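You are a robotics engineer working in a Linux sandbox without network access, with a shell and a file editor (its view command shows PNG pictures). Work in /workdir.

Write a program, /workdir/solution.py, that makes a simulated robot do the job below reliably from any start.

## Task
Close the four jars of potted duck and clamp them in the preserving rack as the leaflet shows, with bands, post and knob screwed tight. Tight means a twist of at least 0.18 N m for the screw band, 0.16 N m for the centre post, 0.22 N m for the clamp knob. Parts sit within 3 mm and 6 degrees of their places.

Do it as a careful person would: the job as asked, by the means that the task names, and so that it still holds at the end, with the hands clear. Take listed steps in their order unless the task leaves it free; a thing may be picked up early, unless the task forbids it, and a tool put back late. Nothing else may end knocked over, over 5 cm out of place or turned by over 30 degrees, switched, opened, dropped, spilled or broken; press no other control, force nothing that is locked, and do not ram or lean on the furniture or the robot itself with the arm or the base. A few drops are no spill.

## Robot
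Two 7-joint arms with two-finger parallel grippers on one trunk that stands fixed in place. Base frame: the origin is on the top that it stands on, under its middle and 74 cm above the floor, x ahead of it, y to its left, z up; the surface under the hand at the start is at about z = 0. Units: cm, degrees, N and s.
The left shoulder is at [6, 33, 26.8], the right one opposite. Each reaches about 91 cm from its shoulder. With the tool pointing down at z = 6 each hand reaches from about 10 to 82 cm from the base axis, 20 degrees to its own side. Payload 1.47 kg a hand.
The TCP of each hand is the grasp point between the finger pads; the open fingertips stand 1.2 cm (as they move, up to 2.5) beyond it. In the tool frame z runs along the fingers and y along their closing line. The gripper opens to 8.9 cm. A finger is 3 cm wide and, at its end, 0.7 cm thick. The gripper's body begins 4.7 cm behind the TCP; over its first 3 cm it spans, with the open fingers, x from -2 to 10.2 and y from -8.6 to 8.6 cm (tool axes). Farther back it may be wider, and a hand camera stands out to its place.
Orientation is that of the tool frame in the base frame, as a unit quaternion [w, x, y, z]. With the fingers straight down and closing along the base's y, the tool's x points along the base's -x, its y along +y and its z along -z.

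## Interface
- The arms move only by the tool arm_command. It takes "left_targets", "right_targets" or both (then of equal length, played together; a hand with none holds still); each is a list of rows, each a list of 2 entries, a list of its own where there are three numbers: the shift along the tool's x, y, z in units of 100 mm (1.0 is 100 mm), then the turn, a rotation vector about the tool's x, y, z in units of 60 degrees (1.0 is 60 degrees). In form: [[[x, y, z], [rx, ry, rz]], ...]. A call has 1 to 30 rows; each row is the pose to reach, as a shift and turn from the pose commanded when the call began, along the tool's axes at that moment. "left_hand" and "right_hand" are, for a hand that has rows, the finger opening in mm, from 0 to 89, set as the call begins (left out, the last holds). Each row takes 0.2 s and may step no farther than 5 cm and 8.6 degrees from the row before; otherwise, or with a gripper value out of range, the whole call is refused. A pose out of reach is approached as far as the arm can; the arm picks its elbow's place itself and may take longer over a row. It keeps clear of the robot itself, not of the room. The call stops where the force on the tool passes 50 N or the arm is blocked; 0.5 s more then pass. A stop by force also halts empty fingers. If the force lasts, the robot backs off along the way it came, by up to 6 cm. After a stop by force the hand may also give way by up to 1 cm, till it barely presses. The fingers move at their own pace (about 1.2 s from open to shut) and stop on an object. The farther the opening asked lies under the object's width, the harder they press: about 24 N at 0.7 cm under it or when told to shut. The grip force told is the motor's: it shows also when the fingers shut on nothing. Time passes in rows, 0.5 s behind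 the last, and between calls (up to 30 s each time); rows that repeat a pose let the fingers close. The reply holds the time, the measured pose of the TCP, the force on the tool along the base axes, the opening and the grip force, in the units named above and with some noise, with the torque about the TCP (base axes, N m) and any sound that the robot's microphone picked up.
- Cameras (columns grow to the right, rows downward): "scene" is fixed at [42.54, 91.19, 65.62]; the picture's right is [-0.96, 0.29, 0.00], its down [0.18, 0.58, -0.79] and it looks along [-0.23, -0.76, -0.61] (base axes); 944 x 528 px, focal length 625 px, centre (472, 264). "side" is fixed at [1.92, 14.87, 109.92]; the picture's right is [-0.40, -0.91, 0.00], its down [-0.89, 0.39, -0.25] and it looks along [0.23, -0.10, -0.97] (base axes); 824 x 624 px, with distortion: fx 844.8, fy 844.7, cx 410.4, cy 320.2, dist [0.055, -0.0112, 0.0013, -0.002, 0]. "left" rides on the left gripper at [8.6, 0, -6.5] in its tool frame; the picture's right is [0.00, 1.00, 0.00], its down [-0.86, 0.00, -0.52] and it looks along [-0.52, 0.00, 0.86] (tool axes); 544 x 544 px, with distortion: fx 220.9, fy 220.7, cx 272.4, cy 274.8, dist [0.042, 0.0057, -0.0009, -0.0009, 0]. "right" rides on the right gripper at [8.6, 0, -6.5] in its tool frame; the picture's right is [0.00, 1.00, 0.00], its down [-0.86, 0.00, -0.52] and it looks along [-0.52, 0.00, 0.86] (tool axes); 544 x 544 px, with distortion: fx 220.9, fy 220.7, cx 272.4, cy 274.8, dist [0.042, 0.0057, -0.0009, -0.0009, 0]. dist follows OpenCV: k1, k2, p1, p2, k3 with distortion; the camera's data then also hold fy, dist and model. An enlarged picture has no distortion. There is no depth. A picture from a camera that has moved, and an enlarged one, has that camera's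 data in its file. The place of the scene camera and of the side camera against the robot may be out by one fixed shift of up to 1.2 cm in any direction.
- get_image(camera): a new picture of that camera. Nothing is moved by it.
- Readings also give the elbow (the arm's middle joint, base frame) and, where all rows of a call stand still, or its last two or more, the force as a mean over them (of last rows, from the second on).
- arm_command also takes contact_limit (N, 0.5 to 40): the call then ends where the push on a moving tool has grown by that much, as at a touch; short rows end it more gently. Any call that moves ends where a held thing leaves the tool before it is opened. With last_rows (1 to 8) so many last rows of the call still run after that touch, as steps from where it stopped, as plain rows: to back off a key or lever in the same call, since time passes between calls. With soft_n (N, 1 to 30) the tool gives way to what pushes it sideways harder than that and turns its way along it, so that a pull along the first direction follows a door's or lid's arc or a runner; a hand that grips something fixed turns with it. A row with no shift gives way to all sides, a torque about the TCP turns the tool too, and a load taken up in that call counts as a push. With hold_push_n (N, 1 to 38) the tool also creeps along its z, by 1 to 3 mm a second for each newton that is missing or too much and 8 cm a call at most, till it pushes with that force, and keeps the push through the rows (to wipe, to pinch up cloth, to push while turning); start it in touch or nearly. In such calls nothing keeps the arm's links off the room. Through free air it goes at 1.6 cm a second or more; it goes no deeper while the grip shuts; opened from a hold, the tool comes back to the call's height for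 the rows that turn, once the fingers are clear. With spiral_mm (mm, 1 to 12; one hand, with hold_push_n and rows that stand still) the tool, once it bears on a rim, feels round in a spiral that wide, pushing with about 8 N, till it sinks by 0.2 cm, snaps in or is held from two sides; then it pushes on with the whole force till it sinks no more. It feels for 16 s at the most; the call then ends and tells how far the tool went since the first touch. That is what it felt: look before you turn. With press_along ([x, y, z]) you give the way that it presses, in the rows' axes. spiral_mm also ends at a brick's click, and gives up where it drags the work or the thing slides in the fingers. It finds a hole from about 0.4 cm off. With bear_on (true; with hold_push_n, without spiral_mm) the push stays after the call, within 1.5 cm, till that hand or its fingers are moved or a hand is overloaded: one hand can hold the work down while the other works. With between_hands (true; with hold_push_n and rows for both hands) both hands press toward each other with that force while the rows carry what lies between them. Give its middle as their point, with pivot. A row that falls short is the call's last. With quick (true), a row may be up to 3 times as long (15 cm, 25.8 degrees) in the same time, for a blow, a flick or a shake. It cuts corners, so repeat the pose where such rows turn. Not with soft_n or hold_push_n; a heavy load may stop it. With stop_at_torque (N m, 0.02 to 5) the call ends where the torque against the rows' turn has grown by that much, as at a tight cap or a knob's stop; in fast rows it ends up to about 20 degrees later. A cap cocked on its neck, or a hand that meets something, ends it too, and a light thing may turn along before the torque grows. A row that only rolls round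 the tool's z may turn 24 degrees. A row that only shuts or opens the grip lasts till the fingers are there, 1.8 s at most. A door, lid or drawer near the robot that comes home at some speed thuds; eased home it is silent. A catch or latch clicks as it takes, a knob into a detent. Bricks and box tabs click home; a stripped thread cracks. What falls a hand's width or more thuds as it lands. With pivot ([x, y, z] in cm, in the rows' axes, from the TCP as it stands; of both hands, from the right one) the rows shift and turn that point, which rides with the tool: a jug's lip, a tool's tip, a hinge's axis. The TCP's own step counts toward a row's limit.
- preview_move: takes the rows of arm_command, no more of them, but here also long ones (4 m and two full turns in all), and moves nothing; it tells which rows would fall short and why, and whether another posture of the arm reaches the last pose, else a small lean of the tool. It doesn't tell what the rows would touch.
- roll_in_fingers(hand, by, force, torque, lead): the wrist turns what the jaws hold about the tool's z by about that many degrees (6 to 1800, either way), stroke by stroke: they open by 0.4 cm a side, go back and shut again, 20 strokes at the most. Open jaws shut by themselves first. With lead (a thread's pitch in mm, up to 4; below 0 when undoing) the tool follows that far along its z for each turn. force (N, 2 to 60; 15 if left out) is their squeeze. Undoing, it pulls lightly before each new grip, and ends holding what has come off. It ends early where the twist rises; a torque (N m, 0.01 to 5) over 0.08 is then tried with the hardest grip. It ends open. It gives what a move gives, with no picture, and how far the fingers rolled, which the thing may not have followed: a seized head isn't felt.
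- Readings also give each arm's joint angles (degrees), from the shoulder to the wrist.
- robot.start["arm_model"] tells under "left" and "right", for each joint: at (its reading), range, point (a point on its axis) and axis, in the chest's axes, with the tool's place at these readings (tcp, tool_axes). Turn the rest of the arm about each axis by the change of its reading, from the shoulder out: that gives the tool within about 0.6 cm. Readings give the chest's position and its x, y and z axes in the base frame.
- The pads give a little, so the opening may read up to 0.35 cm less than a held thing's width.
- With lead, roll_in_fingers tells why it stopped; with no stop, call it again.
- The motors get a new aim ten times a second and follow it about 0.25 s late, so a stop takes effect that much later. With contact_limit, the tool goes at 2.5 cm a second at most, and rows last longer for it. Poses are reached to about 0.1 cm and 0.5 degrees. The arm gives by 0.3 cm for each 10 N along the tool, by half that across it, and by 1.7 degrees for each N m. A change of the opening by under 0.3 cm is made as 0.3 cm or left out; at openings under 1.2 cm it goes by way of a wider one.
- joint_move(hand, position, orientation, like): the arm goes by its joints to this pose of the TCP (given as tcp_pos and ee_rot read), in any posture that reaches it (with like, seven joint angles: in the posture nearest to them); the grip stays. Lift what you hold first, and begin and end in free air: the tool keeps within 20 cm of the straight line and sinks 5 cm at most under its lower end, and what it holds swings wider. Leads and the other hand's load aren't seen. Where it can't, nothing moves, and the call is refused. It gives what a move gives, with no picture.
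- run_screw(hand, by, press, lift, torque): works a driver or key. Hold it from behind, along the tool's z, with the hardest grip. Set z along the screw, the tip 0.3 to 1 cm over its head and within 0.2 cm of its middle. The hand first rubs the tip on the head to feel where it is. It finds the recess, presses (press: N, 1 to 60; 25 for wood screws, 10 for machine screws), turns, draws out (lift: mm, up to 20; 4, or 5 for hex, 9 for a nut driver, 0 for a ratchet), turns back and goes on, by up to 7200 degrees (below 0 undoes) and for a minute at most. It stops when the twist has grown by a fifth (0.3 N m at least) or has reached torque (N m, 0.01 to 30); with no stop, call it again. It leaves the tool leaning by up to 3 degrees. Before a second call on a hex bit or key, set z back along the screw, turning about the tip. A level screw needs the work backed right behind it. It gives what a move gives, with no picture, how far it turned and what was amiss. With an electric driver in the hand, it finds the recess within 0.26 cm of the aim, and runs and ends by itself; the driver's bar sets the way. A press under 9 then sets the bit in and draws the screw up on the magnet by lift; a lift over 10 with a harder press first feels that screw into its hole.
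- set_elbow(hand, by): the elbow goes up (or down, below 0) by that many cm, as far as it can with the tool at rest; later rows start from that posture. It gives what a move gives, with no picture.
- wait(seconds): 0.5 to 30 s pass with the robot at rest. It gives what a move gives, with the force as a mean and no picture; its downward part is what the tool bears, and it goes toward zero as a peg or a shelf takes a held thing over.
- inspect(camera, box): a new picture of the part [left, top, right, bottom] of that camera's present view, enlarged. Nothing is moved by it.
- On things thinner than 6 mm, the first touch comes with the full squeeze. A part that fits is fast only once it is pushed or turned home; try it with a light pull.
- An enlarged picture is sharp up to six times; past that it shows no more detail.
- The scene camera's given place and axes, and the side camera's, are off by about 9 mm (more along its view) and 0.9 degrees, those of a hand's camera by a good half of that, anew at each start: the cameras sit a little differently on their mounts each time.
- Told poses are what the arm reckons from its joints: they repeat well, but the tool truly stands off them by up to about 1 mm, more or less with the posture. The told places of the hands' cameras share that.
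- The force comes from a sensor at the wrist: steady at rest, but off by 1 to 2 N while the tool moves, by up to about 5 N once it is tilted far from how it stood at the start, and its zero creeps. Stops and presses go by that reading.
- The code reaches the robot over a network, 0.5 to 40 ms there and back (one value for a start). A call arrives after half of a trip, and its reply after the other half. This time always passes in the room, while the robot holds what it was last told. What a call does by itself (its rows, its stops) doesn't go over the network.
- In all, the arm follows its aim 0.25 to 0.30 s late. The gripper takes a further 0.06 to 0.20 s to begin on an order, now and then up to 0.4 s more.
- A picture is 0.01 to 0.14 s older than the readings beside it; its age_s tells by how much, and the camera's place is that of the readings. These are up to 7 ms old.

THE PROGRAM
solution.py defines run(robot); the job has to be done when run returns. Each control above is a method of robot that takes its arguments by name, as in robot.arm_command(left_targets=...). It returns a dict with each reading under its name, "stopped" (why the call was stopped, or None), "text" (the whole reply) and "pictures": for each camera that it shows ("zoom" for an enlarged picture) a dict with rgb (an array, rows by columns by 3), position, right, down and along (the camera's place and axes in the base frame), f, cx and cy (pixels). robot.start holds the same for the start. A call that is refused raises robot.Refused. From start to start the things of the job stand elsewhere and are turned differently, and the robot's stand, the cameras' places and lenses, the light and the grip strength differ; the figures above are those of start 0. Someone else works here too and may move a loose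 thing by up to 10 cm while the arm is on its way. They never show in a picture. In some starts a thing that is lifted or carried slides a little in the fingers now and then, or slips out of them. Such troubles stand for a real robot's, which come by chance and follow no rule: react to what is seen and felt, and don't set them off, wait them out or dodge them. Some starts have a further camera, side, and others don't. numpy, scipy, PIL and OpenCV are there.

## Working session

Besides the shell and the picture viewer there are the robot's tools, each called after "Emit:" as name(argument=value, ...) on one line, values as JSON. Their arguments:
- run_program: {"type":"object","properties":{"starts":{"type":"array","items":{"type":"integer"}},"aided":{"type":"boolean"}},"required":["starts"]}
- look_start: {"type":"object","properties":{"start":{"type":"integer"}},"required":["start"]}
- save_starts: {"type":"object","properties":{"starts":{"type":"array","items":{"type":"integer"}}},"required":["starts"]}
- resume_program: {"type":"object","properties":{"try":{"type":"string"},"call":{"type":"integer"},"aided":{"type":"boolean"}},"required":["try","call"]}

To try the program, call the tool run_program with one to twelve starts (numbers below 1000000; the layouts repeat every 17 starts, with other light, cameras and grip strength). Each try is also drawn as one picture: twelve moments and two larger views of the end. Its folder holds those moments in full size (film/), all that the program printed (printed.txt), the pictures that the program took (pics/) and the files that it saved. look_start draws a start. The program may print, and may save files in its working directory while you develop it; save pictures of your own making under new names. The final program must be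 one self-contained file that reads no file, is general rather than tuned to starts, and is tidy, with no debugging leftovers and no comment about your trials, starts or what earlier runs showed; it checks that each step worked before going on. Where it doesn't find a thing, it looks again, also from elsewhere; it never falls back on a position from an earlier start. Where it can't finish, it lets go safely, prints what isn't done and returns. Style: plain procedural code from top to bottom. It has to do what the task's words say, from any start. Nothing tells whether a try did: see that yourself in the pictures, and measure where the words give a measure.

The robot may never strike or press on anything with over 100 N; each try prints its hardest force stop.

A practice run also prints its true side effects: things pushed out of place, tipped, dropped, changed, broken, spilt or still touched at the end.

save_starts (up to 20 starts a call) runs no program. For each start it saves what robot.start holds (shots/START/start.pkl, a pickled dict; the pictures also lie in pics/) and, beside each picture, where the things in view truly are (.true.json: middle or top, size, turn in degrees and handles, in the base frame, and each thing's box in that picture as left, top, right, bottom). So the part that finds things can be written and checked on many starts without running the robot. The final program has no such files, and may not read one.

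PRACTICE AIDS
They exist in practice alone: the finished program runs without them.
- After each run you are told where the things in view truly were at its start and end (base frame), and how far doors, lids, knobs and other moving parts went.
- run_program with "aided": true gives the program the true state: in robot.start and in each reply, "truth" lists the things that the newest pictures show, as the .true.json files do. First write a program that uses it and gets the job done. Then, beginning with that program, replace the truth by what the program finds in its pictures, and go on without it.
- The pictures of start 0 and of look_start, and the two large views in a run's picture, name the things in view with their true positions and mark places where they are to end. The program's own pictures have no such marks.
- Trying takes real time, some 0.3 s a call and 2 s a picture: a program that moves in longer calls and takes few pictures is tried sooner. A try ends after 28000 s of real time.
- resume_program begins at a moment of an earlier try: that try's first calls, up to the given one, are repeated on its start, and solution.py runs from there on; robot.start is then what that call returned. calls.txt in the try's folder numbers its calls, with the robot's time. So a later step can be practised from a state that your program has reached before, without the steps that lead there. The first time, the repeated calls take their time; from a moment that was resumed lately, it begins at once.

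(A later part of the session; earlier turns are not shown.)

```bash
cd /workdir; sed -n 420,900p solution.py
```

```text
    rise(hand)
    if np.abs(joints - rig["now"][hand + "_joint angles"]).max() < 4:
        return True
    for move in (swing, swing, lead):
        try:
            return all(move(hand, stop) for stop in route(hand, joints))
        except rig["robot"].Refused:
            outward = np.array([36, 16 * SIDE[hand], HOVER + 4]) - tool(hand)[:3, 3]
            glide(hand, frame(8 * outward / max(norm(outward), 8)) @ tool(hand), 2)
    return False


def park(hand):
    return travel(hand, rig["parked"][hand])


def bring(hand, joints):
    """Parks the other arm and takes this one to a posture."""
    park(OTHER[hand])
    return travel(hand, joints)


def rest_posture(hand, pose):
    options = postures(hand, pose)
    return options[strain(hand, options, (inv(frame())[None], np.zeros((1, 6)))).argmin()]


# ---------------------------------------------------------------- pictures

def camera_pose(shot):
    return frame(shot["position"], np.stack([shot["right"], shot["down"], shot["along"]], 1))


def edge_distances(rgb):
    """For each direction of an edge, how far each pixel is from an edge that runs that way."""
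    soft = cv2.GaussianBlur(np.sqrt(rgb.astype(np.float32) + 10), (0, 0), 1.3)
    across, down = cv2.Sobel(soft, -1, 1, 0), cv2.Sobel(soft, -1, 0, 1)
    channel = np.argmax(across ** 2 + down ** 2, 2)[..., None]
    across, down = (200 * np.take_along_axis(slope, channel, 2)[..., 0] for slope in (across, down))
    floor = np.clip(2 * np.median(np.hypot(across, down)), 50, 120)
    edges = cv2.Canny(across.astype(np.int16), down.astype(np.int16), floor, 2 * floor, L2gradient=True) > 0
    direction = np.arctan2(across, -down) / np.pi * DIRECTIONS
    distances = np.zeros((DIRECTIONS,) + edges.shape, np.float16)
    for k in range(DIRECTIONS):
        alike = np.abs((direction - k + DIRECTIONS / 2) % DIRECTIONS - DIRECTIONS / 2) < 1.1
        distances[k] = np.minimum(cv2.distanceTransform((~(edges & alike)).astype(np.uint8), cv2.DIST_L2, 5), 250)
    return distances


def as_view(hand, shot):
    told = camera_pose(shot)
    return dict(pose=told @ rig["mount"][hand], tool=told @ inv(rig["lens"][hand]), rgb=shot["rgb"], f=shot["f"],
                centre=np.array([shot["cx"], shot["cy"]]), distances=edge_distances(shot["rgb"]))


def enlarged(hand, box):
    return rig["robot"].inspect(camera=hand, box=[int(edge) for edge in box])["pictures"]["zoom"]


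def wide_view(hand):
    """One sharp picture of all that a hand's camera sees beyond the fingers, joined from six."""
    focal, centre, rgb = 640, 820, np.zeros((1060, 1640, 3), np.uint8)
    for left in (0, 177, 354):
        for upper in (0, 160):
            shot = enlarged(hand, (left, upper, left + 190, upper + 190))
            scale = focal / shot["f"]
            shift = centre - scale * np.array([shot["cx"], shot["cy"]]) + (scale - 1) / 2
            cv2.warpAffine(shot["rgb"], np.c_[scale * np.eye(2), shift], rgb.shape[1::-1], rgb,
                           borderMode=cv2.BORDER_TRANSPARENT)
    return as_view(hand, dict(shot, rgb=rgb, f=focal, cx=centre, cy=centre))


def close_view(hand, kind, pose, margin=1.5):
    """An enlarged picture of the place where a thing is thought to be."""
    camera = rig["robot"].start["pictures"][hand]
    corners = [(x * (radius + margin), y * (radius + margin), height) for radius, low, high in PARTS[kind]["body"]
               for height in (low, high) for x, y in ((1, 0), (-1, 0), (0, 1), (0, -1))]
    seen = carry(inv(tool(hand) @ rig["lens"][hand] @ rig["mount"][hand]) @ pose, np.array(corners))
    rays = seen[:, :2] / np.maximum(seen[:, 2:], 1)
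    distortion = 1 + 0.045 * np.minimum((rays ** 2).sum(1, keepdims=True), 2)
    at = rays * distortion * camera["f"] + (camera["cx"], camera["cy"])
    size = camera["rgb"].shape[0]
    half = np.clip(np.ptp(at, axis=0).max() / 2, 46, size / 2)
    middle = np.clip((at.min(0) + at.max(0)) / 2, half, size - half)
    return as_view(hand, enlarged(hand, np.r_[middle - half, middle + half]))


def pixels(view, poses, points):
    seen = carry((inv(view["pose"]) @ poses).astype(np.float32), points.astype(np.float32))
    return seen[..., :2] / np.maximum(seen[..., 2:], 0.1) * np.float32(view["f"]) + view["centre"].astype(np.float32)


def outline(looks, eye):
    """Points and tangents of the edges that show to an eye in the thing's frame."""
    if "fallen" in looks and eye[Z] < looks["fallen"]["slope"] * norm(eye[:2]):
        looks = looks["fallen"]
    points, tangents = [], []
    for x, y, radius, height in looks.get("circles", []):
        angles = np.linspace(0, 2 * np.pi, int(min(4 + 16 * radius, 44)), endpoint=False) + 0.7 * height
        points.append(np.stack([x + radius * np.cos(angles), y + radius * np.sin(angles), 0 * angles + height], 1))
        tangents.append(np.stack([-np.sin(angles), np.cos(angles), 0 * angles], 1))
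    lines = list(looks.get("lines", []))
    for radius, low, high in looks.get("walls", []):
        if norm(eye[:2]) > 1.5 * radius:
            for angle in np.arctan2(eye[Y], eye[X]) + np.array([-1, 1]) * np.arccos(radius / norm(eye[:2])):
                lines.append([(radius * np.cos(angle), radius * np.sin(angle), height) for height in (low, high)])
    for start, end in np.array(lines):
        points.append(np.linspace(start, end, int(min(3 + 2.5 * norm(end - start), 42)))[1:-1])
        tangents.append(np.tile((end - start) / norm(end - start), (len(points[-1]), 1)))
    points, tangents = np.concatenate(points), np.concatenate(tangents)
    rays, shown = eye - points + 1e-6, np.ones(len(points), bool)
    for x, y, inner, outer, low, high in looks.get("opaque", []):
        reach = (np.linspace(low + 0.02, high - 0.02, 24)[:, None] - points[:, Z]) / rays[:, Z]
        radius = norm(points[:, :2] + reach[..., None] * rays[:, :2] - (x, y), axis=2)
        shown &= ~((reach > 0) & (reach < 1) & (radius > inner + 0.03) & (radius < outer - 0.03)).any(0)
    return points[shown], tangents[shown]


def support(view, poses, edges, slack):
    """For each pose, the share of an outline that lies on edges of the picture, within slack pixels."""
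    points, tangents = edges
    at = pixels(view, poses, points)
    course = pixels(view, poses, points + 0.05 * tangents) - at
    direction = np.rint(np.arctan2(course[..., 1], course[..., 0]) / np.pi * DIRECTIONS).astype(int) % DIRECTIONS
    height, width = view["rgb"].shape[:2]
    column, row = np.clip(at[..., 0], 0, width - 1).astype(int), np.clip(at[..., 1], 0, height - 1).astype(int)
    inside = (column > 0) & (column < width - 1) & (row > 0) & (row < height - 1)
    return (inside / (1 + (view["distances"][direction, row, column].astype(np.float32) / slack) ** 2)).mean(-1)


def fit(view, kind, pose, spread, tries=3, rounds=28):
    """The pose near a guess at which a thing's outline suits the picture best, and how well it does.

    spread tells how uncertain the guess is, as shifts of its top face and turns about it.
    """
    spread = np.maximum(spread, 1e-4)
    pivot = up(LOOKS[kind]["face"][1])
    scale = view["f"] / max((inv(view["pose"]) @ pose @ pivot)[Z, 3], 5)
    random = np.random.default_rng(0)
    results = []
    for attempt in range(tries):
        mean, cover, found = np.zeros(6), np.diag(spread ** 2), pose
        if attempt % 3 == 1:
            cover[3:5, 3:5] *= 0.01
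        coarse = max(spread[X] * scale * (0.2 if attempt % 3 == 2 else 0.5), 2)
        for k, slack in enumerate(np.geomspace(coarse, 1.5, rounds)):
            if k % 7 == 0:
                edges = outline(LOOKS[kind], (inv(found) @ view["pose"])[:3, 3])
            steps = random.multivariate_normal(mean, cover, 240, check_valid="ignore")
            scores = support(view, pose @ pivot @ nudge(steps) @ inv(pivot), edges, slack)
            scores -= 0.005 * ((steps / spread) ** 2).sum(1)
            best = steps[np.argsort(-scores)[:30]]
            cover = 0.3 * cover + 0.7 * (best - mean).T @ (best - mean) / len(best)
            mean = best.mean(0)
            found = pose @ pivot @ nudge(mean) @ inv(pivot)
        results.append((float(support(view, found, edges, 2)) - 0.005 * ((mean / spread) ** 2).sum(), attempt, found))
    score, _, found = max(results)
    return found, score


def colour_suits(view, kind, poses):
    """Whether the face that shows at each pose has the colour of that kind of thing."""
    kind = "seal" if kind == "lid" and (poses[..., Z, Z] < 0).all() else kind
    radius, height = SEAL if kind == "seal" else LOOKS[kind]["face"]
    if kind in ("band", "knob") and (np.abs(poses[..., Z, Z]) < 0.5).all():
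        radius, height = 1, PARTS[kind]["at"]
    ring = carry(turned(np.arange(0, 360, 45)), np.array([[radius, 0, height]]))[:, 0]
    at = pixels(view, poses, np.r_[ring, [[0, 0, height]]])
    at = np.clip(at, 0, np.array(view["rgb"].shape[1::-1]) - 1).astype(int)
    samples = view["rgb"][at[..., 1], at[..., 0]] + 1.0
    red, green, blue = np.moveaxis(np.median(samples[..., :-1, :], -2), -1, 0)
    hole = samples[..., -1, :].sum(-1) / (red + green + blue)
    grey = (green > 0.8 * red) & (green < 1.2 * red) & (blue > 0.75 * green)
    return {"jar": (green > 0.75 * red) & (blue < 0.86 * green) & (blue > 0.25 * green),
            "lid": (green > 0.9 * red) & (blue > 0.76 * green) & (green > 80),
            "seal": (green < 0.68 * red) & (blue < 0.45 * red),
            "band": (blue < 0.45 * green) | ((red > 235) & (hole < 0.8)),
            "knob": (green < 0.5 * red) | ((red > 200) & (green < 0.85 * red) & (blue > 0.85 * green)),
            "post": grey, "cross": grey}.get(kind, red > 0)


def doubt(kind, shift, tilt):
    tilt = min(tilt, 1) if kind in ("rack", "leaflet") else tilt
    return [shift, shift, shift, tilt, tilt, 3 * (kind in ("rack", "cross", "leaflet"))]


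def refit(view, kind, pose, shift):
    """Fits a thing that may be tilted, starting both from a guess and from that guess set level."""
    face = up(LOOKS[kind]["face"][1])
    guesses = (pose, levelled(pose @ face) @ inv(face))
    return max((fit(view, kind, guess, doubt(kind, shift, 10)) for guess in guesses), key=lambda each: each[1])


def candidates(view, kind, stances):
    """Poses that a thing of a kind may have in a wide view, each with its score.

    stances are the poses in which it may rest over a spot of the table.
    """
    looks = LOOKS[kind]
    keyed = kind in ("rack", "cross")
    rims = dict(circles=[circle for circle in looks["circles"] if circle[:2] == (0, 0)]) if keyed else looks
    xs, ys = np.arange(42 if kind == "leaflet" else -9, 66, 0.35), np.arange(-60, 84, 0.35)
    spots = np.stack(np.meshgrid(xs, ys, 0, indexing="ij"), -1)[:, :, 0]
    face = stances[0] @ up(looks["face"][1])
    at = pixels(view, up(face[Z, 3]), spots)
    inside = ((at > 5) & (at < np.array(view["rgb"].shape[1::-1]) - 5)).all(2)
    slack = 0.25 * view["f"] / (view["pose"] - face)[Z, 3]
    scores = np.zeros((len(stances),) + inside.shape, np.float32)
    for stance, plane in zip(stances, scores):
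        edges = [each[::2] for each in outline(rims, (inv(stance) @ up(50))[:3, 3])]
        plane[inside] = np.concatenate([support(view, poses, edges, slack) * colour_suits(view, kind, poses)
                                        for poses in np.array_split(frame(spots[inside]) @ stance, 30)])
    likeliest, scores = np.asarray(stances)[scores.argmax(0)], scores.max(0)
    peaks = (scores == cv2.dilate(scores, np.ones((9, 9)))) & (scores > 0.35)
    count = 1 if kind in ("rack", "leaflet") else PARTS[kind]["count"] + 8
    found = []
    for pose in (frame(spots[peaks]) @ likeliest[peaks])[np.argsort(-scores[peaks])[:count]]:
        poses = pose @ turned(np.arange(-45, 45, 3.0) if keyed else np.zeros(1))
        pose = poses[support(view, poses, outline(looks, (inv(pose) @ view["pose"])[:3, 3]), slack).argmax()]
        found.append(fit(view, kind, pose, doubt(kind, 0.6, 12), rounds=21))
    return sorted(found, key=lambda each: -each[1])


# ---------------------------------------------------------------- finding things

def known(kind, fitted=False):
    return [thing for thing in things if thing["kind"] == kind and thing["fitted"] == fitted]


def forget(*gone):
    things[:] = [thing for thing in things if not any(thing is each for each in gone)]


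def covers(view, thing, point):
    """Whether a point lies, in a view, in front of or behind a thing."""
    ray = point - view["pose"][:3, 3]
    body = PARTS[thing["kind"]]["body"]
    for radius, low, high in body[-1:] if thing["kind"] == "cross" else body:
        axis = carry(thing["pose"], np.linspace([0, 0, low], [0, 0, high], 6)) - view["pose"][:3, 3]
        if norm(np.cross(axis, ray / norm(ray)), axis=1).min() < radius + 0.3:
            return True
    return False


def printed(point):
    """Whether a point lies on or behind the leaflet, whose drawings look like the parts."""
    spots = [inv(leaflet["pose"]) @ np.r_[point, 1] for leaflet in known("leaflet")]
    return any(spot[X] > -0.5 and abs(spot[Y]) < 22 for spot in spots)


def new_thing(kind, pose, score):
    return dict(kind=kind, pose=pose, score=score, fitted=False, tight=False, lost=False, failures=[])


def look_around(hand, kinds):
    """Enters the things of these kinds that a hand's camera sees from where it is."""
    wide = wide_view(hand)
    for kind in kinds:
        for pose, score in candidates(wide, kind, [up(0 if kind in ("rack", "leaflet") else 0.45)]):
            thing = new_thing(kind, pose, score)
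            same = [each for each in things if each["kind"] == kind and norm(top(each) - top(thing)) < 3]
            hidden = kind != "rack" and any(covers(wide, each, top(thing)) for each in things
                                            if each["kind"] not in (kind, "rack") and each["score"] > score - 0.1)
            if score < 0.45 or hidden or any(each["fitted"] or each["score"] > 0.7 for each in same):
                continue
            if kind != "leaflet":
                if printed(top(thing)):
                    continue
                view = close_view(hand, kind, pose)
                thing["pose"], thing["score"] = refit(view, kind, pose, 0.4)
                if not colour_suits(view, kind, thing["pose"]) or abs(thing["pose"][Z, 3] - 0.5) > 2:
                    continue
            if thing["score"] > max([PARTS[kind]["sure"]] + [each["score"] for each in same]):
                forget(*same)
                things.append(thing)
        spare = PARTS[kind]["count"] - len(known(kind, fitted=True))
        forget(*sorted(known(kind), key=lambda each: -each["score"])[spare:])


def lookouts():
    """Tool poses that overlook the table: first from above, then from lower down and aslant."""
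    high = [("left", 16), ("left", 58), ("right", 2), ("right", -20)]
    low = [("left", 38, 30, 60), ("left", 32, 60, -40), ("right", 40, -18, -50), ("right", 22, -6, 20)]
    return ([(hand, pointing([23, y, 44], 0, 14)) for hand, y in high]
            + [(hand, pointing([x, y, 32], yaw, 5)) for hand, x, y, yaw in low])


def missing(kinds):
    return [kind for kind in kinds if len(known(kind)) + len(known(kind, fitted=True)) < PARTS[kind]["count"]]


def survey(kinds):
    """Looks from one place after another till all the things of these kinds are known."""
    for hand, pose in lookouts():
        if not missing(kinds):
            return
        if bring(hand, rest_posture(hand, pose)):
            look_around(hand, kinds)


def landings(kind):
    """Groups of stances in which a part may come to rest after a fall."""
    radius, height = PARTS[kind]["body"][0][0], PARTS[kind]["body"][-1][2]
    ways = [frame(), up(height) @ turned(180, Y)] if "fallen" in LOOKS[kind] else [frame()]
    levels = (0.7,) if kind in ("jar", "post") else (1, 7.8)
    lying = turned(np.arange(0, 360, 10)) @ up(radius + 0.5) @ turned(90, Y) @ up(-height / 2)
    return [[up(level) @ way] for level in levels for way in ways] + [lying] * (kind not in ("lid", "cross"))


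def perched(kind, pose):
    """Whether a part is too high up to lie on the table."""
    return centre_of(kind, pose)[Z] > PARTS[kind]["body"][-1][2] / 2 + 3.5


def entered(kind, pose):
    """Whether a part of a kind is already known to be at a pose."""
    return any(norm(centre_of(kind, thing["pose"]) - centre_of(kind, pose)) < 3
               for thing in things if thing["kind"] == kind)


def could_lie(hand, kind, pose):
    """Whether a lost part could be at a pose: in free room, low down unless a jar bears it, and not edge-on."""
    centre, height = centre_of(kind, pose), PARTS[kind]["body"][-1][2]
    jars = [norm((thing["pose"][:3, 3] - centre)[:2]) for thing in things if thing["kind"] == "jar"]
    crown = np.array([[[*centre[:2], centre[Z] + min(0.4 * height, 1), 0.2]]])
    eye = (inv(pose) @ tool(hand) @ rig["lens"][hand])[:3, 3]
    return (not entered(kind, pose) and crowding(crown, obstacles(hand), 1)[0] < BLOCKED
            and (not perched(kind, pose) or min(jars, default=9) < 4) and not printed(centre)
            and (kind != "lid" or abs(eye[Z]) > 0.45 * norm(eye)))


def look_for(hand, kind):
    """What a hand's camera sees that may be a lost part of a kind, however it lies."""
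    wide = wide_view(hand)
    hints = [hint for stances in landings(kind) for hint in candidates(wide, kind, stances)
             if hint[1] > 0.45 and could_lie(hand, kind, hint[0])]
    finds = []
    for guess, _ in sorted(hints, key=lambda hint: -hint[1])[:8]:
        view = close_view(hand, kind, guess)
        pose, score = refit(view, kind, guess, 0.5)
        if score > PARTS[kind]["sure"] and colour_suits(view, kind, pose) and could_lie(hand, kind, pose):
            likelihood = 0.07 * (lean(pose) > 120) - 0.12 * perched(kind, pose) - 0.003 * abs(askew(pose))
            finds.append(new_thing(kind, pose, score + likelihood))
    return finds


def enter(finds, least):
    """Enters the best finds that have more than a least score, for as long as parts are missing."""
    for find in sorted(finds, key=lambda each: -each["score"]):
        if find["score"] > least and missing([find["kind"]]) and not entered(find["kind"], find["pose"]):
            things.append(find)


def search(hand, kind):
    """Finds parts that have been moved or have fallen, looking from where a hand is and then from elsewhere.

    Those of the kind that lay on their side are looked for anew, since they may have rolled on.
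    """
    forget(*[thing for thing in known(kind) if 60 < lean(thing["pose"]) < 120])
    rise(hand)
    glide(hand, up(HOVER + 7 - tool(hand)[Z, 3]) @ tool(hand))
    finds = look_for(hand, kind)
    for hand, pose in lookouts():
        enter(finds, 0.72)
        if missing([kind]) and bring(hand, rest_posture(hand, pose)):
            finds += look_for(hand, kind)
    enter(finds, 0)


def calibrate(hand, rack):
    """Finds how a hand's camera truly sits on its mount, from views of the rack all round the tool's axis."""
    around = obstacles(hand)
    heading = bearing(SHOULDER[hand], rack["pose"][:3, 3])
    for pitch in (0, 20, 40):
        aim = pointing(rack["pose"][:3, 3], heading, pitch)
        poses = [aim @ turned(roll) @ frame([-aside, 0, -distance])
                 for roll, aside, distance in ((-135, 0, 17), (-45, 0, 22), (45, 0, 17), (135, 0, 22), (80, 6, 20))]
        plans = [best_way(hand, [[pose]], 8.9, around) for pose in poses]
        if all(cost < 15 for cost, _, _ in plans):
            break
    cameras, sights = [], []
    for _, _, joints in plans:
        if joints and bring(hand, joints[0]):
            view = close_view(hand, "rack", rack["pose"])
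            pose, score = fit(view, "rack", rack["pose"], [0.7, 0.7, 0.7, 1.5, 1.5, 2], rounds=35)
            if score > 0.55:
                cameras.append(view["pose"] @ inv(rig["mount"][hand]))
                sights.append(inv(view["pose"]) @ pose)
    if len(sights) < 4:
        return False
    corners = np.array([(x, y, PLATE) for x in (-7, 7) for y in (-7, 7)])

    def errors(step):
        points = carry(np.array(cameras) @ nudge(step) @ np.array(sights), corners)
        return np.r_[(points - points.mean(0)).ravel(), (points[..., Z] - PLATE).ravel(), 0.04 * step]

    solution = least_squares(errors, np.zeros(6), loss="soft_l1", f_scale=0.05)
    if np.abs(solution.fun).max() > 0.25:
        return False
    rig["mount"][hand] = nudge(solution.x)
    rack["pose"] = levelled(cameras[0] @ rig["mount"][hand] @ sights[0])
    rack["pose"][Z, 3] = 0
    return True


def take_stock():
    """Calibrates both hand cameras on the rack and finds all the parts."""
    for hand in SIDE:
        for _ in range(3):
            survey(["rack"])
            if missing(["rack"]):
                raise RuntimeError("the rack is not to be seen")
            if calibrate(hand, known("rack")[0]):
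                break
            forget(known("rack")[0])
        else:
            raise RuntimeError(f"the {hand} camera could not be calibrated")
    for hand, pose in lookouts()[:4]:
        if bring(hand, rest_posture(hand, pose)):
            look_around(hand, [kind for kind in LOOKS if kind != "rack"])
    survey(list(LOOKS))


# ---------------------------------------------------------------- taking hold

def grips(kind, pitch):
    """The tool poses, in a part's frame, that hold it at a pitch, as deep as the table under it allows."""
    part = PARTS[kind]
    from_below = min(part["bite"], part["body"][-1][2] - part["at"] - 0.15)
    bite = np.interp(abs(pitch), (0, 45, 90, 180), (part["bite"], part["bite"] / 2, 0.7, from_below))
    yaws = np.arange(0, 360, 90 if kind == "cross" else 15)
    return turned(yaws) @ pointing([0, 0, part["at"]], 0, pitch) @ up(bite - finger_length(part["width"]))


def steep(thing, grip):
    """Whether a grip is so far from a part's top that the hand could not set it in its place."""
    return 180 - lean(grip) > PARTS[thing["kind"]]["slant"] + 20


def standoff(kind):
    """From a grip back to where the fingertips are clear of the part."""
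    part = PARTS[kind]
    return up(part["at"] - part["bite"] - part["body"][-1][2] - 1.5)


def shunned(hand, thing, poses):
    """A cost for tool poses that are like those in which a hand has failed with a thing."""
    cost = np.zeros(len(poses))
    for failed in [pose for each, pose in thing["failures"] if each == hand]:
        angles = Rotation.from_matrix((inv(failed) @ poses)[:, :3, :3]).magnitude()
        cost += 1.5 + 5 * np.exp(-(angles / 0.6) ** 2)
    return cost


def fail(hand, thing, pose):
    thing["failures"].append((hand, pose))
    return False


def plan_hold(hand, thing, pitch, roll=0):
    """The best way for a hand to take hold of a thing at a pitch: its cost, the grip and the posture to start in."""
    kind = thing["kind"]
    holds = grips(kind, pitch)
    inner = thing["pose"] @ holds
    outer = inner @ standoff(kind)
    bias = 0.15 * min(abs(pitch), 180 - abs(pitch)) + shunned(hand, thing, inner)
    cost, index, joints = best_way(hand, np.stack([hovering(outer), outer, inner], 1), PARTS[kind]["width"] + 1.6,
                                   obstacles(hand, [thing]), bias, roll)
    return (cost, holds[index], joints[0]) if joints else (np.inf, None, None)


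def plan_release(hand, thing, grip, goal):
    """The best way to bring a held thing to a goal: its cost, the goal as turned for it and the posture to start in."""
    kind = thing["kind"]
    goals = goal @ turned(np.arange(0, 360, 90 if kind == "cross" else 15))
    ways = np.stack([hovering(goals @ grip), up(PARTS[kind]["entry"] + 1.5) @ goals @ grip, goals @ grip], 1)
    cost, index, joints = best_way(hand, ways, PARTS[kind]["width"] + 1.2, obstacles(hand, [thing]),
                                   shunned(hand, thing, ways[:, -1]))
    return (cost, goals[index], joints[0]) if joints else (np.inf, None, None)
```

```bash
cd /workdir; sed -n 900,1436p solution.py
```

```text
def plan_passing(giver, thing, grip):
    """The best way to pass a held part to the other hand, which takes it from its top with the fingers crosswise.

    Returns the cost, the giver's posture, the taker's grip and the taker's posture to start in.
    """
    width, taker = PARTS[thing["kind"]]["width"], OTHER[giver]
    takes = np.array([take for take in grips(thing["kind"], 0) if abs(take[:3, Y] @ grip[:3, Y]) < 0.13])
    around = obstacles(giver, [thing])
    best = (np.inf, None, None, None)
    for tilt in (90, 60, 30, 0):
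        poses = frame(MEETING) @ turned(SIDE[giver] * tilt, X) @ turned(np.arange(0, 360, 30))
        for pose in poses[lean(poses @ grip) > 82]:
            cost, _, giving = best_way(giver, [[pose @ grip @ up(-8), pose @ grip]], width, around)
            if giving and cost < best[0]:
                more, index, taking = best_way(taker, np.stack([pose @ takes @ up(-9), pose @ takes], 1), width + 1.6,
                                               obstacles(taker, [thing], giving[1]))
                if taking and cost + more < best[0]:
                    best = (cost + more, giving[1], takes[index], taking[0])
    return best


def choose_hold(thing, goal):
    """The best hand, grip and starting posture for a thing that is to be carried to a goal, with their cost.

    Where no grip takes it straight there with ease, the grip may be one to pass it on or to set it down with.
    """
    best = (np.inf, None)
    for pitch in PITCHES:
        for hand in SIDE:
            if abs(pitch) <= PARTS[thing["kind"]]["slant"] and 0.15 * abs(pitch) < best[0] - 3:
                cost, grip, joints = plan_hold(hand, thing, pitch)
                if cost < best[0]:
                    cost += plan_release(hand, thing, grip, goal)[0]
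                if cost < best[0]:
                    best = (cost, (hand, grip, joints))
    if best[0] > DETOUR:
        for pitch in PITCHES:
            for hand in SIDE:
                cost, grip, joints = plan_hold(hand, thing, pitch)
                if cost + DETOUR < best[0] and steep(thing, grip):
                    cost += min(plan_passing(hand, thing, grip)[0], DETOUR)
                if cost + DETOUR < best[0]:
                    best = (cost + DETOUR, (hand, grip, joints))
    return best


def sight(hand, thing, tilt=False):
    """Measures anew where a thing stands, from close by; tells whether it is there."""
    kind = thing["kind"]
    view = close_view(hand, kind, thing["pose"])
    if tilt:
        pose, score = refit(view, kind, thing["pose"], 0.3)
    elif thing["fitted"] or kind == "rack":
        pose, score = fit(view, kind, thing["pose"], np.multiply(doubt(kind, 0.3, 0), [1, 1, 0.1, 0, 0, 0.3]))
    else:
        pose, score = fit(view, kind, thing["pose"], doubt(kind, 0.5, 0))
    if score > PARTS[kind]["sure"] - 0.15:
        thing["pose"] = pose
    return score > PARTS[kind]["sure"] - 0.15


def gripping(hand, kind):
    return -0.45 < rig["now"][hand + "_finger_gap"] - PARTS[kind]["width"] < 0.3


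def close_in(hand, thing, grip):
    """Brings the open fingers from a hover round a thing, looking at it on the way; tells whether they got there."""
    kind, planned = thing["kind"], thing["pose"] @ grip
    set_gap(hand, PARTS[kind]["width"] + 1.6)
    for near in (False, True):
        thing["lost"] = not sight(hand, thing, tilt=near and not thing["fitted"])
        if thing["lost"] or apart(planned, thing["pose"] @ grip, 1.5, 7):
            return False
        over = thing["pose"] @ grip @ standoff(kind)
        if glide(hand, over, 1, contact_limit=6) or apart(tool(hand), over, 1, 4):
            return fail(hand, thing, planned)
    glide(hand, thing["pose"] @ grip, 0.3, contact_limit=5)
    if apart(tool(hand), thing["pose"] @ grip, 0.35, 3):
        glide(hand, thing["pose"] @ grip @ standoff(kind), 1)
        return fail(hand, thing, planned)
    return True


def reach_for(hand, thing, grip, joints):
    return close_in(hand, thing, grip) if bring(hand, joints) else fail(hand, thing, thing["pose"] @ grip)


def let_go(hand, kind):
    """Opens the fingers and draws them back from a part."""
    set_gap(hand, PARTS[kind]["width"] + 1.2)
    rig["held"][hand] = None
    glide(hand, tool(hand) @ standoff(kind), 1)


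def holding(hand):
    """Measures how the held part sits in the fingers; tells whether it is still there."""
    thing, grip = rig["held"][hand]
    kind = thing["kind"]
    if gripping(hand, kind):
        across = bearing((0, 0), grip[:3, Y]) - 90
        square = turned(90 * round(across / 90) if kind == "cross" else across)
        guess = tool(hand) @ inv(grip) @ square
        play = [0.4, 0.08, 0.4, 1.5, 8, 3 * (kind == "cross")]
        pose, score = fit(close_view(hand, kind, guess, 1), kind, guess, play)
        if score > 0.3:
            rig["held"][hand] = (thing, square @ inv(pose) @ tool(hand))
        return True
    rig["held"][hand] = None
    thing["lost"] = True
    return False


def pick_up(hand, thing, grip, joints):
    if not reach_for(hand, thing, grip, joints):
        return False
    unladen = rig["now"][hand + "_wrist_force"][Z]
    set_gap(hand, PARTS[thing["kind"]]["width"] - 0.8)
    if not gripping(hand, thing["kind"]):
        fail(hand, thing, tool(hand))
        let_go(hand, thing["kind"])
        return False
    rig["held"][hand] = (thing, grip)
    glide(hand, up(2) @ tool(hand), 0.5)
    if unladen - rig["now"][hand + "_wrist_force"][Z] > HEAVY:
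        glide(hand, up(-2) @ tool(hand), 0.5)
        let_go(hand, thing["kind"])
        return fail(hand, thing, thing["pose"] @ grip)
    rise(hand)
    return holding(hand)


def held_pose(hand):
    return tool(hand) @ inv(rig["held"][hand][1])


def pass_over(giver):
    """Passes a part that is held from below or from the side to the other hand; tells whether that holds it."""
    thing, grip = rig["held"][giver]
    kind, taker, lying = thing["kind"], OTHER[giver], thing["pose"]
    _, giving, take, taking = plan_passing(giver, thing, grip)
    arrived = giving is not None and bring(giver, giving)
    if not (holding(giver) and arrived):
        return False
    thing["pose"] = held_pose(giver)
    if travel(taker, taking) and close_in(taker, thing, take):
        set_gap(taker, PARTS[kind]["width"] - 0.8)
        if gripping(taker, kind):
            rig["held"][taker] = (thing, take)
    thing["pose"] = lying
    empty = giver if rig["held"][taker] else taker
    let_go(empty, kind)
    glide(empty, tool(empty) @ up(-6), 2)
    return holding(OTHER[empty]) and empty == giver


def clear_spots(thing, aside):
    """Places on the table with room for a part, the nearest to where it lay first, but at least aside from there."""
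    spots = thing["pose"][:2, 3] + np.mgrid[-40:41:4, -60:61:4].reshape(2, -1).T
    free = (np.abs(spots[:, X] - 31) < 13) & (np.abs(spots[:, Y] - 15) < 50)
    free &= norm(spots - thing["pose"][:2, 3], axis=1) >= aside
    for other in things:
        if other is not thing and PARTS[other["kind"]]["body"]:
            reach = PARTS[other["kind"]]["body"][0][0] + PARTS[thing["kind"]]["body"][0][0]
            free &= norm(spots - other["pose"][:2, 3], axis=1) > reach + 1.5
    return sorted(spots[free], key=lambda spot: norm(spot - thing["pose"][:2, 3]))[:60]


def put_down(hand, aside=0):
    """Sets the held part down on a clear spot, upright if the grip allows."""
    thing, grip = rig["held"][hand]
    body = PARTS[thing["kind"]]["body"]
    stance = levelled(thing["pose"]) if steep(thing, grip) else frame()
    height = 1 + np.interp(lean(stance), (0, 90, 180), (0, body[0][0], body[-1][2]))
    fail(hand, thing, thing["pose"] @ grip)
    goals = [frame([*spot, height], stance[:3, :3]) for spot in clear_spots(thing, aside)]
    plans = (plan_release(hand, thing, grip, goal) for goal in goals)
    for _, goal, joints in islice((plan for plan in plans if plan[0] < np.inf), 3):
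        if bring(hand, joints):
            glide(hand, up(1.5) @ goal @ grip, 1.5, contact_limit=5)
            break
    for _ in range(8):
        if not gripping(hand, thing["kind"]) or glide(hand, up(-3) @ tool(hand), 0.1, contact_limit=4):
            break
    thing["pose"], thing["lost"] = held_pose(hand), not gripping(hand, thing["kind"])
    let_go(hand, thing["kind"])


def make_room(thing):
    """Sets aside the nearest loose part that hems a thing in and can itself be gripped."""
    def distance(other):
        return norm(centre_of(other["kind"], other["pose"]) - centre_of(thing["kind"], thing["pose"]))

    loose = [other for other in things if "width" in PARTS[other["kind"]] and not other["fitted"]]
    for other in sorted(loose, key=distance)[1:]:
        plan = choose_hold(other, other["pose"])[1] if distance(other) < 11 else None
        if plan:
            hand, grip, joints = plan
            if pick_up(hand, other, grip, joints):
                put_down(hand, aside=12)
            if other["lost"]:
                forget(other)
            return


# ---------------------------------------------------------------- putting parts in place

def lower_onto(hand, goal):
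    """Lowers the held part from just over its seat till it bears; tells whether it went home."""
    part = PARTS[rig["held"][hand][0]["kind"]]
    grip = rig["held"][hand][1]
    for _ in range(2):
        glide(hand, goal @ up(part["entry"] + 0.4) @ grip, 0.5, contact_limit=5)
    seated = goal[Z, 3] + part["rest"] + 0.3
    for push in (4, 7):
        glide(hand, goal @ up(-0.2) @ grip, 0.1, contact_limit=push)
        if held_pose(hand)[Z, 3] < seated:
            return True
    steer(hand, np.zeros((3, 6)), hold_push_n=6, spiral_mm=3, press_along=(-tool(hand)[Z, :3]).tolist())
    return held_pose(hand)[Z, 3] < seated


def set_on(hand, seat, offset):
    """Carries the held part to its place on a seat and lets it go there; tells whether it sits."""
    thing = rig["held"][hand][0]
    kind = thing["kind"]
    for _ in range(3):
        _, goal, joints = plan_release(hand, thing, rig["held"][hand][1], seat["pose"] @ offset)
        if goal is None:
            return False
        turned_offset = inv(seat["pose"]) @ goal
        arrived = bring(hand, joints)
        if not holding(hand):
            return False
        if not arrived:
            fail(hand, thing, goal @ rig["held"][hand][1])
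            continue
        seat["lost"] = not sight(hand, seat)
        if seat["lost"]:
            return False
        goal = seat["pose"] @ turned_offset
        glide(hand, goal @ up(PARTS[kind]["entry"] + 1.5) @ rig["held"][hand][1], 1.5, contact_limit=6)
        if not holding(hand):
            return False
        if lower_onto(hand, goal):
            resting = goal @ up(PARTS[kind]["rest"])
            drag = (held_pose(hand) - resting)[:3, 3] * (1, 1, 0)
            let_go(hand, kind)
            thing["pose"] = frame(drag) @ resting
            thing["lost"] = not sight(hand, thing, tilt=True)
            thing["fitted"] = not thing["lost"] and not apart(thing["pose"], frame(drag) @ resting, 0.5, 4)
            if thing["fitted"]:
                thing["pose"] = resting
            seat["lost"] = norm(drag) > 0.4
            return thing["fitted"]
        fail(hand, thing, goal @ rig["held"][hand][1])
        rise(hand)
        if not holding(hand):
            return False
    return False


def find_rack_again():
    """Looks for the rack anew and takes what is fitted to it along to where it stands now."""
    rack = known("rack")[0]
    forget(rack)
    survey(["rack"])
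    if missing(["rack"]):
        raise RuntimeError("the rack is not to be seen")
    found = known("rack")[0]
    forget(found)
    things.append(rack)
    poses = levelled(found["pose"]) @ turned(np.arange(0, 360, 90))
    poses[:, Z, 3] = 0
    shift = poses[np.argmax(poses[:, :3, X] @ rack["pose"][:3, X])] @ inv(rack["pose"])
    for thing in things:
        if thing["fitted"] or thing is rack:
            thing["pose"], thing["lost"] = shift @ thing["pose"], False


def next_parts(kind, goal):
    """The loose parts of a kind to choose from: first any that lie at the goal, last those elsewhere in the rack."""
    def within(distance, pose):
        return [thing for thing in known(kind) if norm((centre_of(kind, thing["pose"]) - pose[:3, 3])[:2]) < distance]

    in_rack = [id(thing) for thing in within(9, known("rack")[0]["pose"])]
    return within(7, goal) or [thing for thing in known(kind) if id(thing) not in in_rack] or known(kind)


def install(kind, seat, offset):
    """Fetches a part of a kind and sets it on a seat."""
    hand, fresh_starts = "left", 4
    for _ in range(14):
        if missing([kind]):
            search(hand, kind)
        goal = seat["pose"] @ offset
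        resting = goal @ up(PARTS[kind]["rest"])
        for thing in known(kind):
            if kind != "cross" and norm((thing["pose"] - resting)[:3, 3]) < 0.45 and lean(thing["pose"]) < 5:
                thing["pose"], thing["fitted"] = resting, True
                return thing
        plans = [(*choose_hold(thing, goal), thing) for thing in next_parts(kind, goal)]
        _, plan, thing = min(plans, key=lambda each: each[0], default=(np.inf, None, None))
        if plan is None and fresh_starts:
            fresh_starts -= 1
            if thing:
                make_room(thing)
            forget(*known(kind))
            continue
        if plan is None:
            raise RuntimeError(f"no {kind} is to be seen within reach")
        hand, grip, joints = plan
        if pick_up(hand, thing, grip, joints) and steep(thing, grip):
            pass_over(hand)
            hand = OTHER[hand] if rig["held"][OTHER[hand]] else hand
        done = rig["held"][hand] and not steep(*rig["held"][hand]) and set_on(hand, seat, offset)
        if rig["held"][hand]:
            put_down(hand)
        if seat["lost"]:
            find_rack_again()
        if done:
            return thing
        if thing["lost"]:
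            forget(thing)
    raise RuntimeError(f"the {kind} could not be put in its place")


# ---------------------------------------------------------------- screwing

def reach_to_turn(thing, roll):
    """Brings a hand's open fingers round a fitted part, along its axis; returns the hand and the grip."""
    for _ in range(5):
        plans = [(*plan_hold(hand, thing, 0, roll), hand) for hand in SIDE]
        _, grip, joints, hand = min(plans, key=lambda each: each[0])
        if grip is not None and reach_for(hand, thing, grip, joints):
            return hand, grip
        if thing["lost"]:
            find_rack_again()
    raise RuntimeError(f"the {thing['kind']} cannot be reached to screw it")


def gone_down(hand, thing, home):
    """Lets go of a part that has been turned and looks whether it sits at its home."""
    let_go(hand, thing["kind"])
    thing["pose"] = home
    down = sight(hand, thing, tilt=True) and lean(thing["pose"]) < 4 and thing["pose"][Z, 3] < home[Z, 3] + 0.22
    thing["pose"] = frame(thing["pose"][:3, 3], home[:3, :3])
    return down


def twist_felt(hand, thing):
    """The torque on a hand about a thing's upright axis, in N m."""
    lever = (tool(hand)[:3, 3] - thing["pose"][:3, 3]) / 100
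    return (rig["now"][hand + "_ft_torque"] + np.cross(lever, rig["now"][hand + "_wrist_force"]))[Z]


def twist_tight(hand, thing):
    """Turns a part in small steps till the wrist feels that it is tight; tells whether it did.

    It aims well above the twist asked for, and settles for less only where the fingers slip.
    """
    part, start, most = PARTS[thing["kind"]], tool(hand), 0
    step = as_step(inv(start) @ thing["pose"] @ turned(-2) @ inv(thing["pose"]) @ start)
    for _ in range(12):
        steer(hand, np.zeros((3, 6)))
        slack, before = twist_felt(hand, thing), most
        set_gap(hand, part["width"] - 0.8)
        for _ in range(STROKE // 2):
            steer(hand, [step] * 4)
            most = max(most, twist_felt(hand, thing) - slack)
            if most > 1.45 * part["tight"]:
                return True
        if most == before > 1.15 * part["tight"]:
            return True
        set_gap(hand, part["width"] + 1)
        glide(hand, start)
    return most > part["tight"]


def screw_home(thing):
    """Screws the post or the knob down till it is tight."""
    kind, part = thing["kind"], PARTS[thing["kind"]]
    height = thing["pose"][Z, 3] - part["rest"]
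    for _ in range(3):
        hand, _ = reach_to_turn(thing, 90)
        for _ in range(5):
            if order("roll_in_fingers", hand=hand, by=1800, force=15, torque=1.2 * part["tight"], lead=1):
                break
        home = up(height - thing["pose"][Z, 3]) @ thing["pose"]
        turn_back(hand)
        tight = twist_tight(hand, thing)
        thing["tight"] = gone_down(hand, thing, home) and tight
        if thing["tight"]:
            return
    raise RuntimeError(f"the {kind} does not screw down tight")


def turn_back(hand):
    """Rolls the open hand back, if its last joint has no room for a stroke."""
    room = JOINT_HIGH[6] - JOINT_SIGN[hand][6] * rig["now"][hand + "_joint angles"][6]
    if room < 2 * STROKE:
        glide(hand, tool(hand) @ turned(-2 * STROKE))


def run_down(band):
    """Spins a band down its thread, pressing on it so that the jar stands still."""
    part = PARTS["band"]
    height = band["pose"][Z, 3] - part["rest"]
    for _ in range(3):
        hand, grip = reach_to_turn(band, 180)
        home = up(height - band["pose"][Z, 3]) @ band["pose"]
        for left in np.linspace(band["pose"][Z, 3] - height, 0, 4)[:3]:
            glide(hand, up(left) @ home @ grip, 0.5)
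            set_gap(hand, part["width"] - 0.8)
            steer(hand, [(0, 0, 0, 0, 0, max(angle, 0)) for angle in range(-24, 181, 12)], hold_push_n=8)
            set_gap(hand, part["width"] + 1)
            glide(hand, up(0.25) @ tool(hand))
            steer(hand, [(0, 0, 0, 0, 0, -angle) for angle in range(20, 181, 20)])
        if gone_down(hand, band, home):
            return
    raise RuntimeError("a band does not run down its thread")


def plan_tightening(rack, jar, band):
    """Chooses a hand that holds a jar from the side and a grip for the other hand on its band."""
    best = (np.inf, None)
    outward = bearing(rack["pose"][:3, 3], jar["pose"][:3, 3])
    for holder, twister in OTHER.items():
        beside = obstacles(holder, [jar])
        for heading in outward + 180 + np.arange(-70, 71, 10):
            hold = pointing((jar["pose"] @ up(3.7))[:3, 3], heading, 75) @ up(-1.2)
            way = [hovering(hold @ up(-7)), hold @ up(-7), hold @ up(-3.5), hold]
            cost, _, holder_joints = best_way(holder, [way], 7.2, beside, shunned(holder, jar, hold[None]),
                                              limit=min(best[0], BLOCKED))
            if not holder_joints:
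                continue
            start = frame(band["pose"][:3, 3], spin(Z, heading + STROKE / 2))
            inner = start @ np.array([grips("band", pitch)[0] for pitch in (0, -15, -30)])
            outer = inner @ standoff("band")
            ways = np.stack([hovering(outer), outer, start @ turned(-STROKE) @ inv(start) @ inner, inner], 1)
            around, bias = obstacles(twister, [jar, band], holder_joints[1]), (0, 2, 4) + shunned(twister, band, inner)
            more, index, twister_joints = best_way(twister, ways, 6.3, around, bias, STROKE)
            if twister_joints and cost + more < best[0]:
                grip = inv(band["pose"]) @ inner[index]
                best = (cost + more, (holder, inv(band["pose"]) @ hold, holder_joints[0], grip, twister_joints[0]))
    return best[1]


def steady(hand, band, hold):
    """Takes hold of a band's jar from a hover beside it; tells whether it did."""
    set_gap(hand, 7.2)
    if glide(hand, band["pose"] @ hold @ up(-7), 1.5, contact_limit=8):
        return False
    band["lost"] = not sight(hand, band)
    if band["lost"] or glide(hand, band["pose"] @ hold @ up(-5), 1, contact_limit=8):
        return False
    glide(hand, band["pose"] @ hold, 0.4, contact_limit=6)
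    if apart(tool(hand), band["pose"] @ hold, 0.8, 4):
        return False
    set_gap(hand, PARTS["jar"]["width"] - 0.8)
    return gripping(hand, "jar")


def tighten(rack, jar, band):
    """Tightens a band with one hand while the other holds its jar."""
    for _ in range(5):
        plan = plan_tightening(rack, jar, band)
        if plan is None:
            break
        holder, hold, holder_joints, grip, twister_joints = plan
        twister = OTHER[holder]
        if bring(holder, holder_joints):
            if steady(holder, band, hold):
                if travel(twister, twister_joints) and close_in(twister, band, grip):
                    tight = twist_tight(twister, band)
                    band["tight"] = gone_down(twister, band, band["pose"]) and tight
                park(twister)
            set_gap(holder, 7.2)
            if tool(holder)[Z, 3] < HOVER / 2:
                glide(holder, band["pose"] @ hold @ up(-7), 1)
            rise(holder)
        if band["tight"]:
            return
        fail(holder, jar, band["pose"] @ hold)
        if band["lost"]:
            find_rack_again()
    raise RuntimeError("a band cannot be tightened")


# ---------------------------------------------------------------- the job

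def begin(robot):
    things.clear()
    rig.update(robot=robot, now=robot.start, held=dict.fromkeys(SIDE), mount=dict.fromkeys(SIDE, frame()))
    rig["lens"] = {hand: inv(tool(hand)) @ camera_pose(robot.start["pictures"][hand]) for hand in SIDE}
    rig["parked"] = {hand: rest_posture(hand, pointing([28, 74 * side, 36], 62 * side)) for hand, side in SIDE.items()}


def assemble():
    take_stock()
    rack = known("rack")[0]
    post = install("post", rack, up(PLATE))
    screw_home(post)
    jars = [install("jar", rack, frame([x, y, PLATE])) for x, y in RINGS]
    lids = [install("lid", jar, up(6.56)) for jar in jars]
    bands = []
    for lid in lids:
        bands.append(install("band", lid, up(-0.51)))
        run_down(bands[-1])
    for jar, band in zip(jars, bands):
        tighten(rack, jar, band)
    post["pose"] = frame(post["pose"][:3, 3], rack["pose"][:3, :3])
    cross = install("cross", post, up(8.14))
    screw_home(install("knob", cross, up(1.8)))


def report():
    """Prints what is not done."""
    for kind in ("post", "jar", "lid", "band", "cross", "knob"):
        fitted = known(kind, fitted=True)
        if len(fitted) < PARTS[kind]["count"]:
            print(f"Not done: {PARTS[kind]['count'] - len(fitted)} x {kind} not in place.")
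        if "tight" in PARTS[kind] and not all(thing["tight"] for thing in fitted):
            print(f"Not done: {sum(not thing['tight'] for thing in fitted)} x {kind} not screwed tight.")


def run(robot):
    begin(robot)
    try:
        assemble()
    except (RuntimeError, robot.Refused) as trouble:
        print(f"Stopped: {trouble}.")
    for hand in SIDE:
        if rig["held"][hand]:
            put_down(hand)
        park(hand)
    report()
```

```bash
cd /workdir; cat dev/trace.py; cat build.sh; sed -n 770,830p runs/033_start150/calls.txt | cut -c1-250
```

```text
# ================= development tracing =================
import pickle, time, traceback
np.set_printoptions(precision=2, suppress=True, linewidth=200)
_t = dict(n=0)
def _log(*a): print('[%4.0f]' % rig['now']['time_s'], *a, flush=True)
def _pose(p): return '%s lean %.1f' % (p[:3, 3], lean(p))
def _draw(view, kind, pose, name):
    im = (255 * (view['rgb'][:, :, ::-1] / 255.) ** 0.8).astype(np.uint8).copy()
    for u in pixels(view, pose, outline(LOOKS[kind], (inv(pose) @ view['pose'])[:3, 3])[0]):
        cv2.circle(im, (int(u[0]), int(u[1])), 1, (255, 0, 255), -1)
    cv2.imwrite(name + '.jpg', im, [1, 85])
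def _things():
    for t in things: _log('   thing', t['kind'], 'fitted' if t['fitted'] else '', (t['pose'] @ up(PARTS[t['kind']]['body'][-1][2] / 2 if PARTS[t['kind']]['body'] else 0))[:3, 3], 'lean %.0f score %.2f' % (lean(t['pose']), t['score']))
_order = order
def order(control, **a):
    try: s = _order(control, **a)
    except Exception as e:
        _log('REFUSED', control, {k: np.round(v, 1).tolist() if k in ('position', 'like') else v for k, v in a.items() if 'targets' not in k}, str(e)[:200]); raise
    n = rig['now']; h = a.get('hand') or ('left' if 'left_targets' in a else 'right')
    skip = ('time_s', 'left_', 'right_', 'chest')
    ex = ' | '.join(l for l in n['text'].split('\n') if l and not l.startswith(skip) and 'allow a turn' not in l)
    q = np.array(n[h + '_joint angles'])
    d = ' DIFF %.0f' % np.abs(q - a['like']).max() if 'like' in a and np.abs(q - a['like']).max() > 15 else ''
    _log(control[:5], h[0], {k: v for k, v in a.items() if k not in ('hand', 'position', 'orientation', 'like') and 'targets' not in k} or '', n[h + '_tcp_pos'], 'q', q.round().astype(int).tolist(), 'gap', n[h + '_finger_gap'], 'F', n[h + '_wrist_force'], 'Tz', n[h + '_ft_torque'][2], d, 'STOP ' + s if s else '', ex[:250])
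    return s
_NAMES = dict(rack='rack', post='post', jar='jar', lid='lid', band='band', cross='cross', knob='knob', leaflet='leaflet')
def enlarged(hand, box):
    r = rig['robot'].inspect(camera=hand, box=[int(edge) for edge in box]); _t['truth'] = r.get('truth')
    return r['pictures']['zoom']
def _true(kind, p):
    c = (p @ up(PARTS[kind]['body'][-1][2] / 2 if PARTS[kind]['body'] else 0))[:3, 3]
    ts = [t for t in _t.get('truth') or [] if kind in t['name']]
    if not ts: return ''
    t = min(ts, key=lambda t: norm(c - t['centre']))
    return 'TRUE off %s tilt %s yaw %s' % (np.array(t['centre']) - c, t['tilt'], t['yaw'])
def _alltruth(tag, kinds=None):
    if 'truth' not in rig['robot'].start: return
    r = rig['robot'].get_image(camera='scene')
    _log('TRUTH', tag, [(t['name'].split()[-1], t['centre'], t.get('yaw'), t.get('tilt')) for t in r['truth'] if not kinds or t['name'].split()[-1] in kinds])
_fit = fit
def fit(view, kind, pose, spread, *a, **k):
    p, s = _fit(view, kind, pose, spread, *a, **k)
    if view['rgb'].shape[1] < 1000:
        _t['n'] += 1; d = inv(pose) @ p
        _log('  fit#%d' % _t['n'], kind, _pose(p), 'score %.2f' % s, 'delta', as_step(d), _true(kind, p)); _draw(view, kind, p, 'fit%03d_%s' % (_t['n'], kind))
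    return p, s
_calibrate = calibrate
def calibrate(hand, rack):
    ok = _calibrate(hand, rack); _log('MOUNT', hand, ok, as_step(rig['mount'][hand]).round(4).tolist()); return ok

def _wrap(name, show):
    f = globals()[name]
    def g(*a, **k):
        _log('>>', name, show(*a, **k)); r = f(*a, **k)
        _log('<<', name, r if isinstance(r, (bool, np.bool_)) else '')
        if isinstance(r, (bool, np.bool_)) and not r: _alltruth(name)
        return r
    globals()[name] = g
def _wrap2(name):
    f = globals()[name]
    def g(hand, thing):
        ks = ('rack', 'post', 'knob', 'cross') if thing['kind'] != 'band' else None
        if ks: _alltruth('before twist', ks)
        r = f(hand, thing)
        if ks: _alltruth('after twist', ks)
        return r
    globals()[name] = g
_wrap('install', lambda kind, *a, **k: kind)
_wrap('pick_up', lambda hand, thing, grip, *a: '%s %s %s pitch %.0f' % (hand, thing['kind'], _pose(thing['pose']), 180 - lean(grip)))
_wrap('set_on', lambda hand, *a: hand)
_wrap('lower_onto', lambda hand, goal: '%s goal %s' % (hand, goal[:3, 3]))
_wrap('screw_home', lambda thing: thing['kind'])
_wrap('run_down', lambda *a: '')
_wrap('tighten', lambda *a: '')
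_wrap2('twist_tight')
_wrap('twist_tight', lambda hand, thing: hand + ' ' + thing['kind'])
_wrap('put_down', lambda hand: hand)
_wrap('pass_over', lambda hand: hand)
_wrap('search', lambda hand, kind: hand + ' ' + kind)
_look_for = look_for
def look_for(hand, kind):
    f = _look_for(hand, kind); _log('FINDS', hand, kind, ['%s lean %.0f %.2f %s' % (centre_of(kind, t['pose']), lean(t['pose']), t['score'], _true(kind, t['pose'])) for t in f]); return f
_wrap('find_rack_again', lambda: '')
_wrap('gone_down', lambda *a: '')
_wrap('steady', lambda hand, *a: hand)
_wrap('look_around', lambda hand, kinds: '%s %s' % (hand, kinds))
_run = run
def run(robot):
    import sys
    try: _run(robot)
    except Exception: traceback.print_exc(file=sys.stdout)
    _things(); print('-' * 2600)
#!/bin/sh
cd /workdir && cat dev/main.py dev/trace.py > solution.py && python3 -c "import ast;ast.parse(open('solution.py').read())" && echo built
770 1464.0 s arm_command
771 1465.2 s arm_command
772 1465.2 s inspect
773 1467.4 s joint_move
774 1468.5 s arm_command
775 1471.5 s joint_move
776 1473.5 s arm_command
777 1473.6 s inspect
778 1480.4 s arm_command
779 1480.5 s inspect
780 1481.6 s arm_command
781 1484.3 s arm_command
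782 1486.1 s arm_command
783 1487.5 s arm_command
784 1489.2 s arm_command
785 1489.2 s inspect
786 1490.8 s joint_move
787 1493.8 s joint_move
788 1493.8 s inspect
789 1494.0 s inspect
790 1497.3 s arm_command
791 1497.3 s inspect
792 1498.8 s arm_command
793 1499.5 s arm_command
794 1502.0 s arm_command
795 1503.2 s arm_command
796 1504.6 s arm_command
797 1504.6 s inspect
798 1506.1 s arm_command
799 1507.0 s arm_command
800 1507.1 s inspect
801 1507.1 s inspect
802 1507.1 s inspect
803 1507.2 s inspect
804 1507.2 s inspect
805 1507.2 s inspect
806 1517.5 s inspect
807 1517.9 s inspect
808 1518.2 s inspect
809 1518.5 s inspect
810 1518.9 s inspect
811 1519.2 s inspect
812 1519.5 s inspect
813 1519.9 s inspect
814 1521.1 s joint_move
815 1523.2 s joint_move
816 1523.3 s inspect
817 1523.3 s inspect
818 1523.3 s inspect
819 1523.4 s inspect
820 1523.4 s inspect
821 1523.4 s inspect
822 1536.9 s inspect
823 1537.2 s inspect
824 1537.6 s inspect
825 1537.9 s inspect
826 1538.2 s inspect
827 1538.6 s inspect
828 1539.0 s inspect
829 1541.4 s arm_command
830 1541.5 s inspect
```

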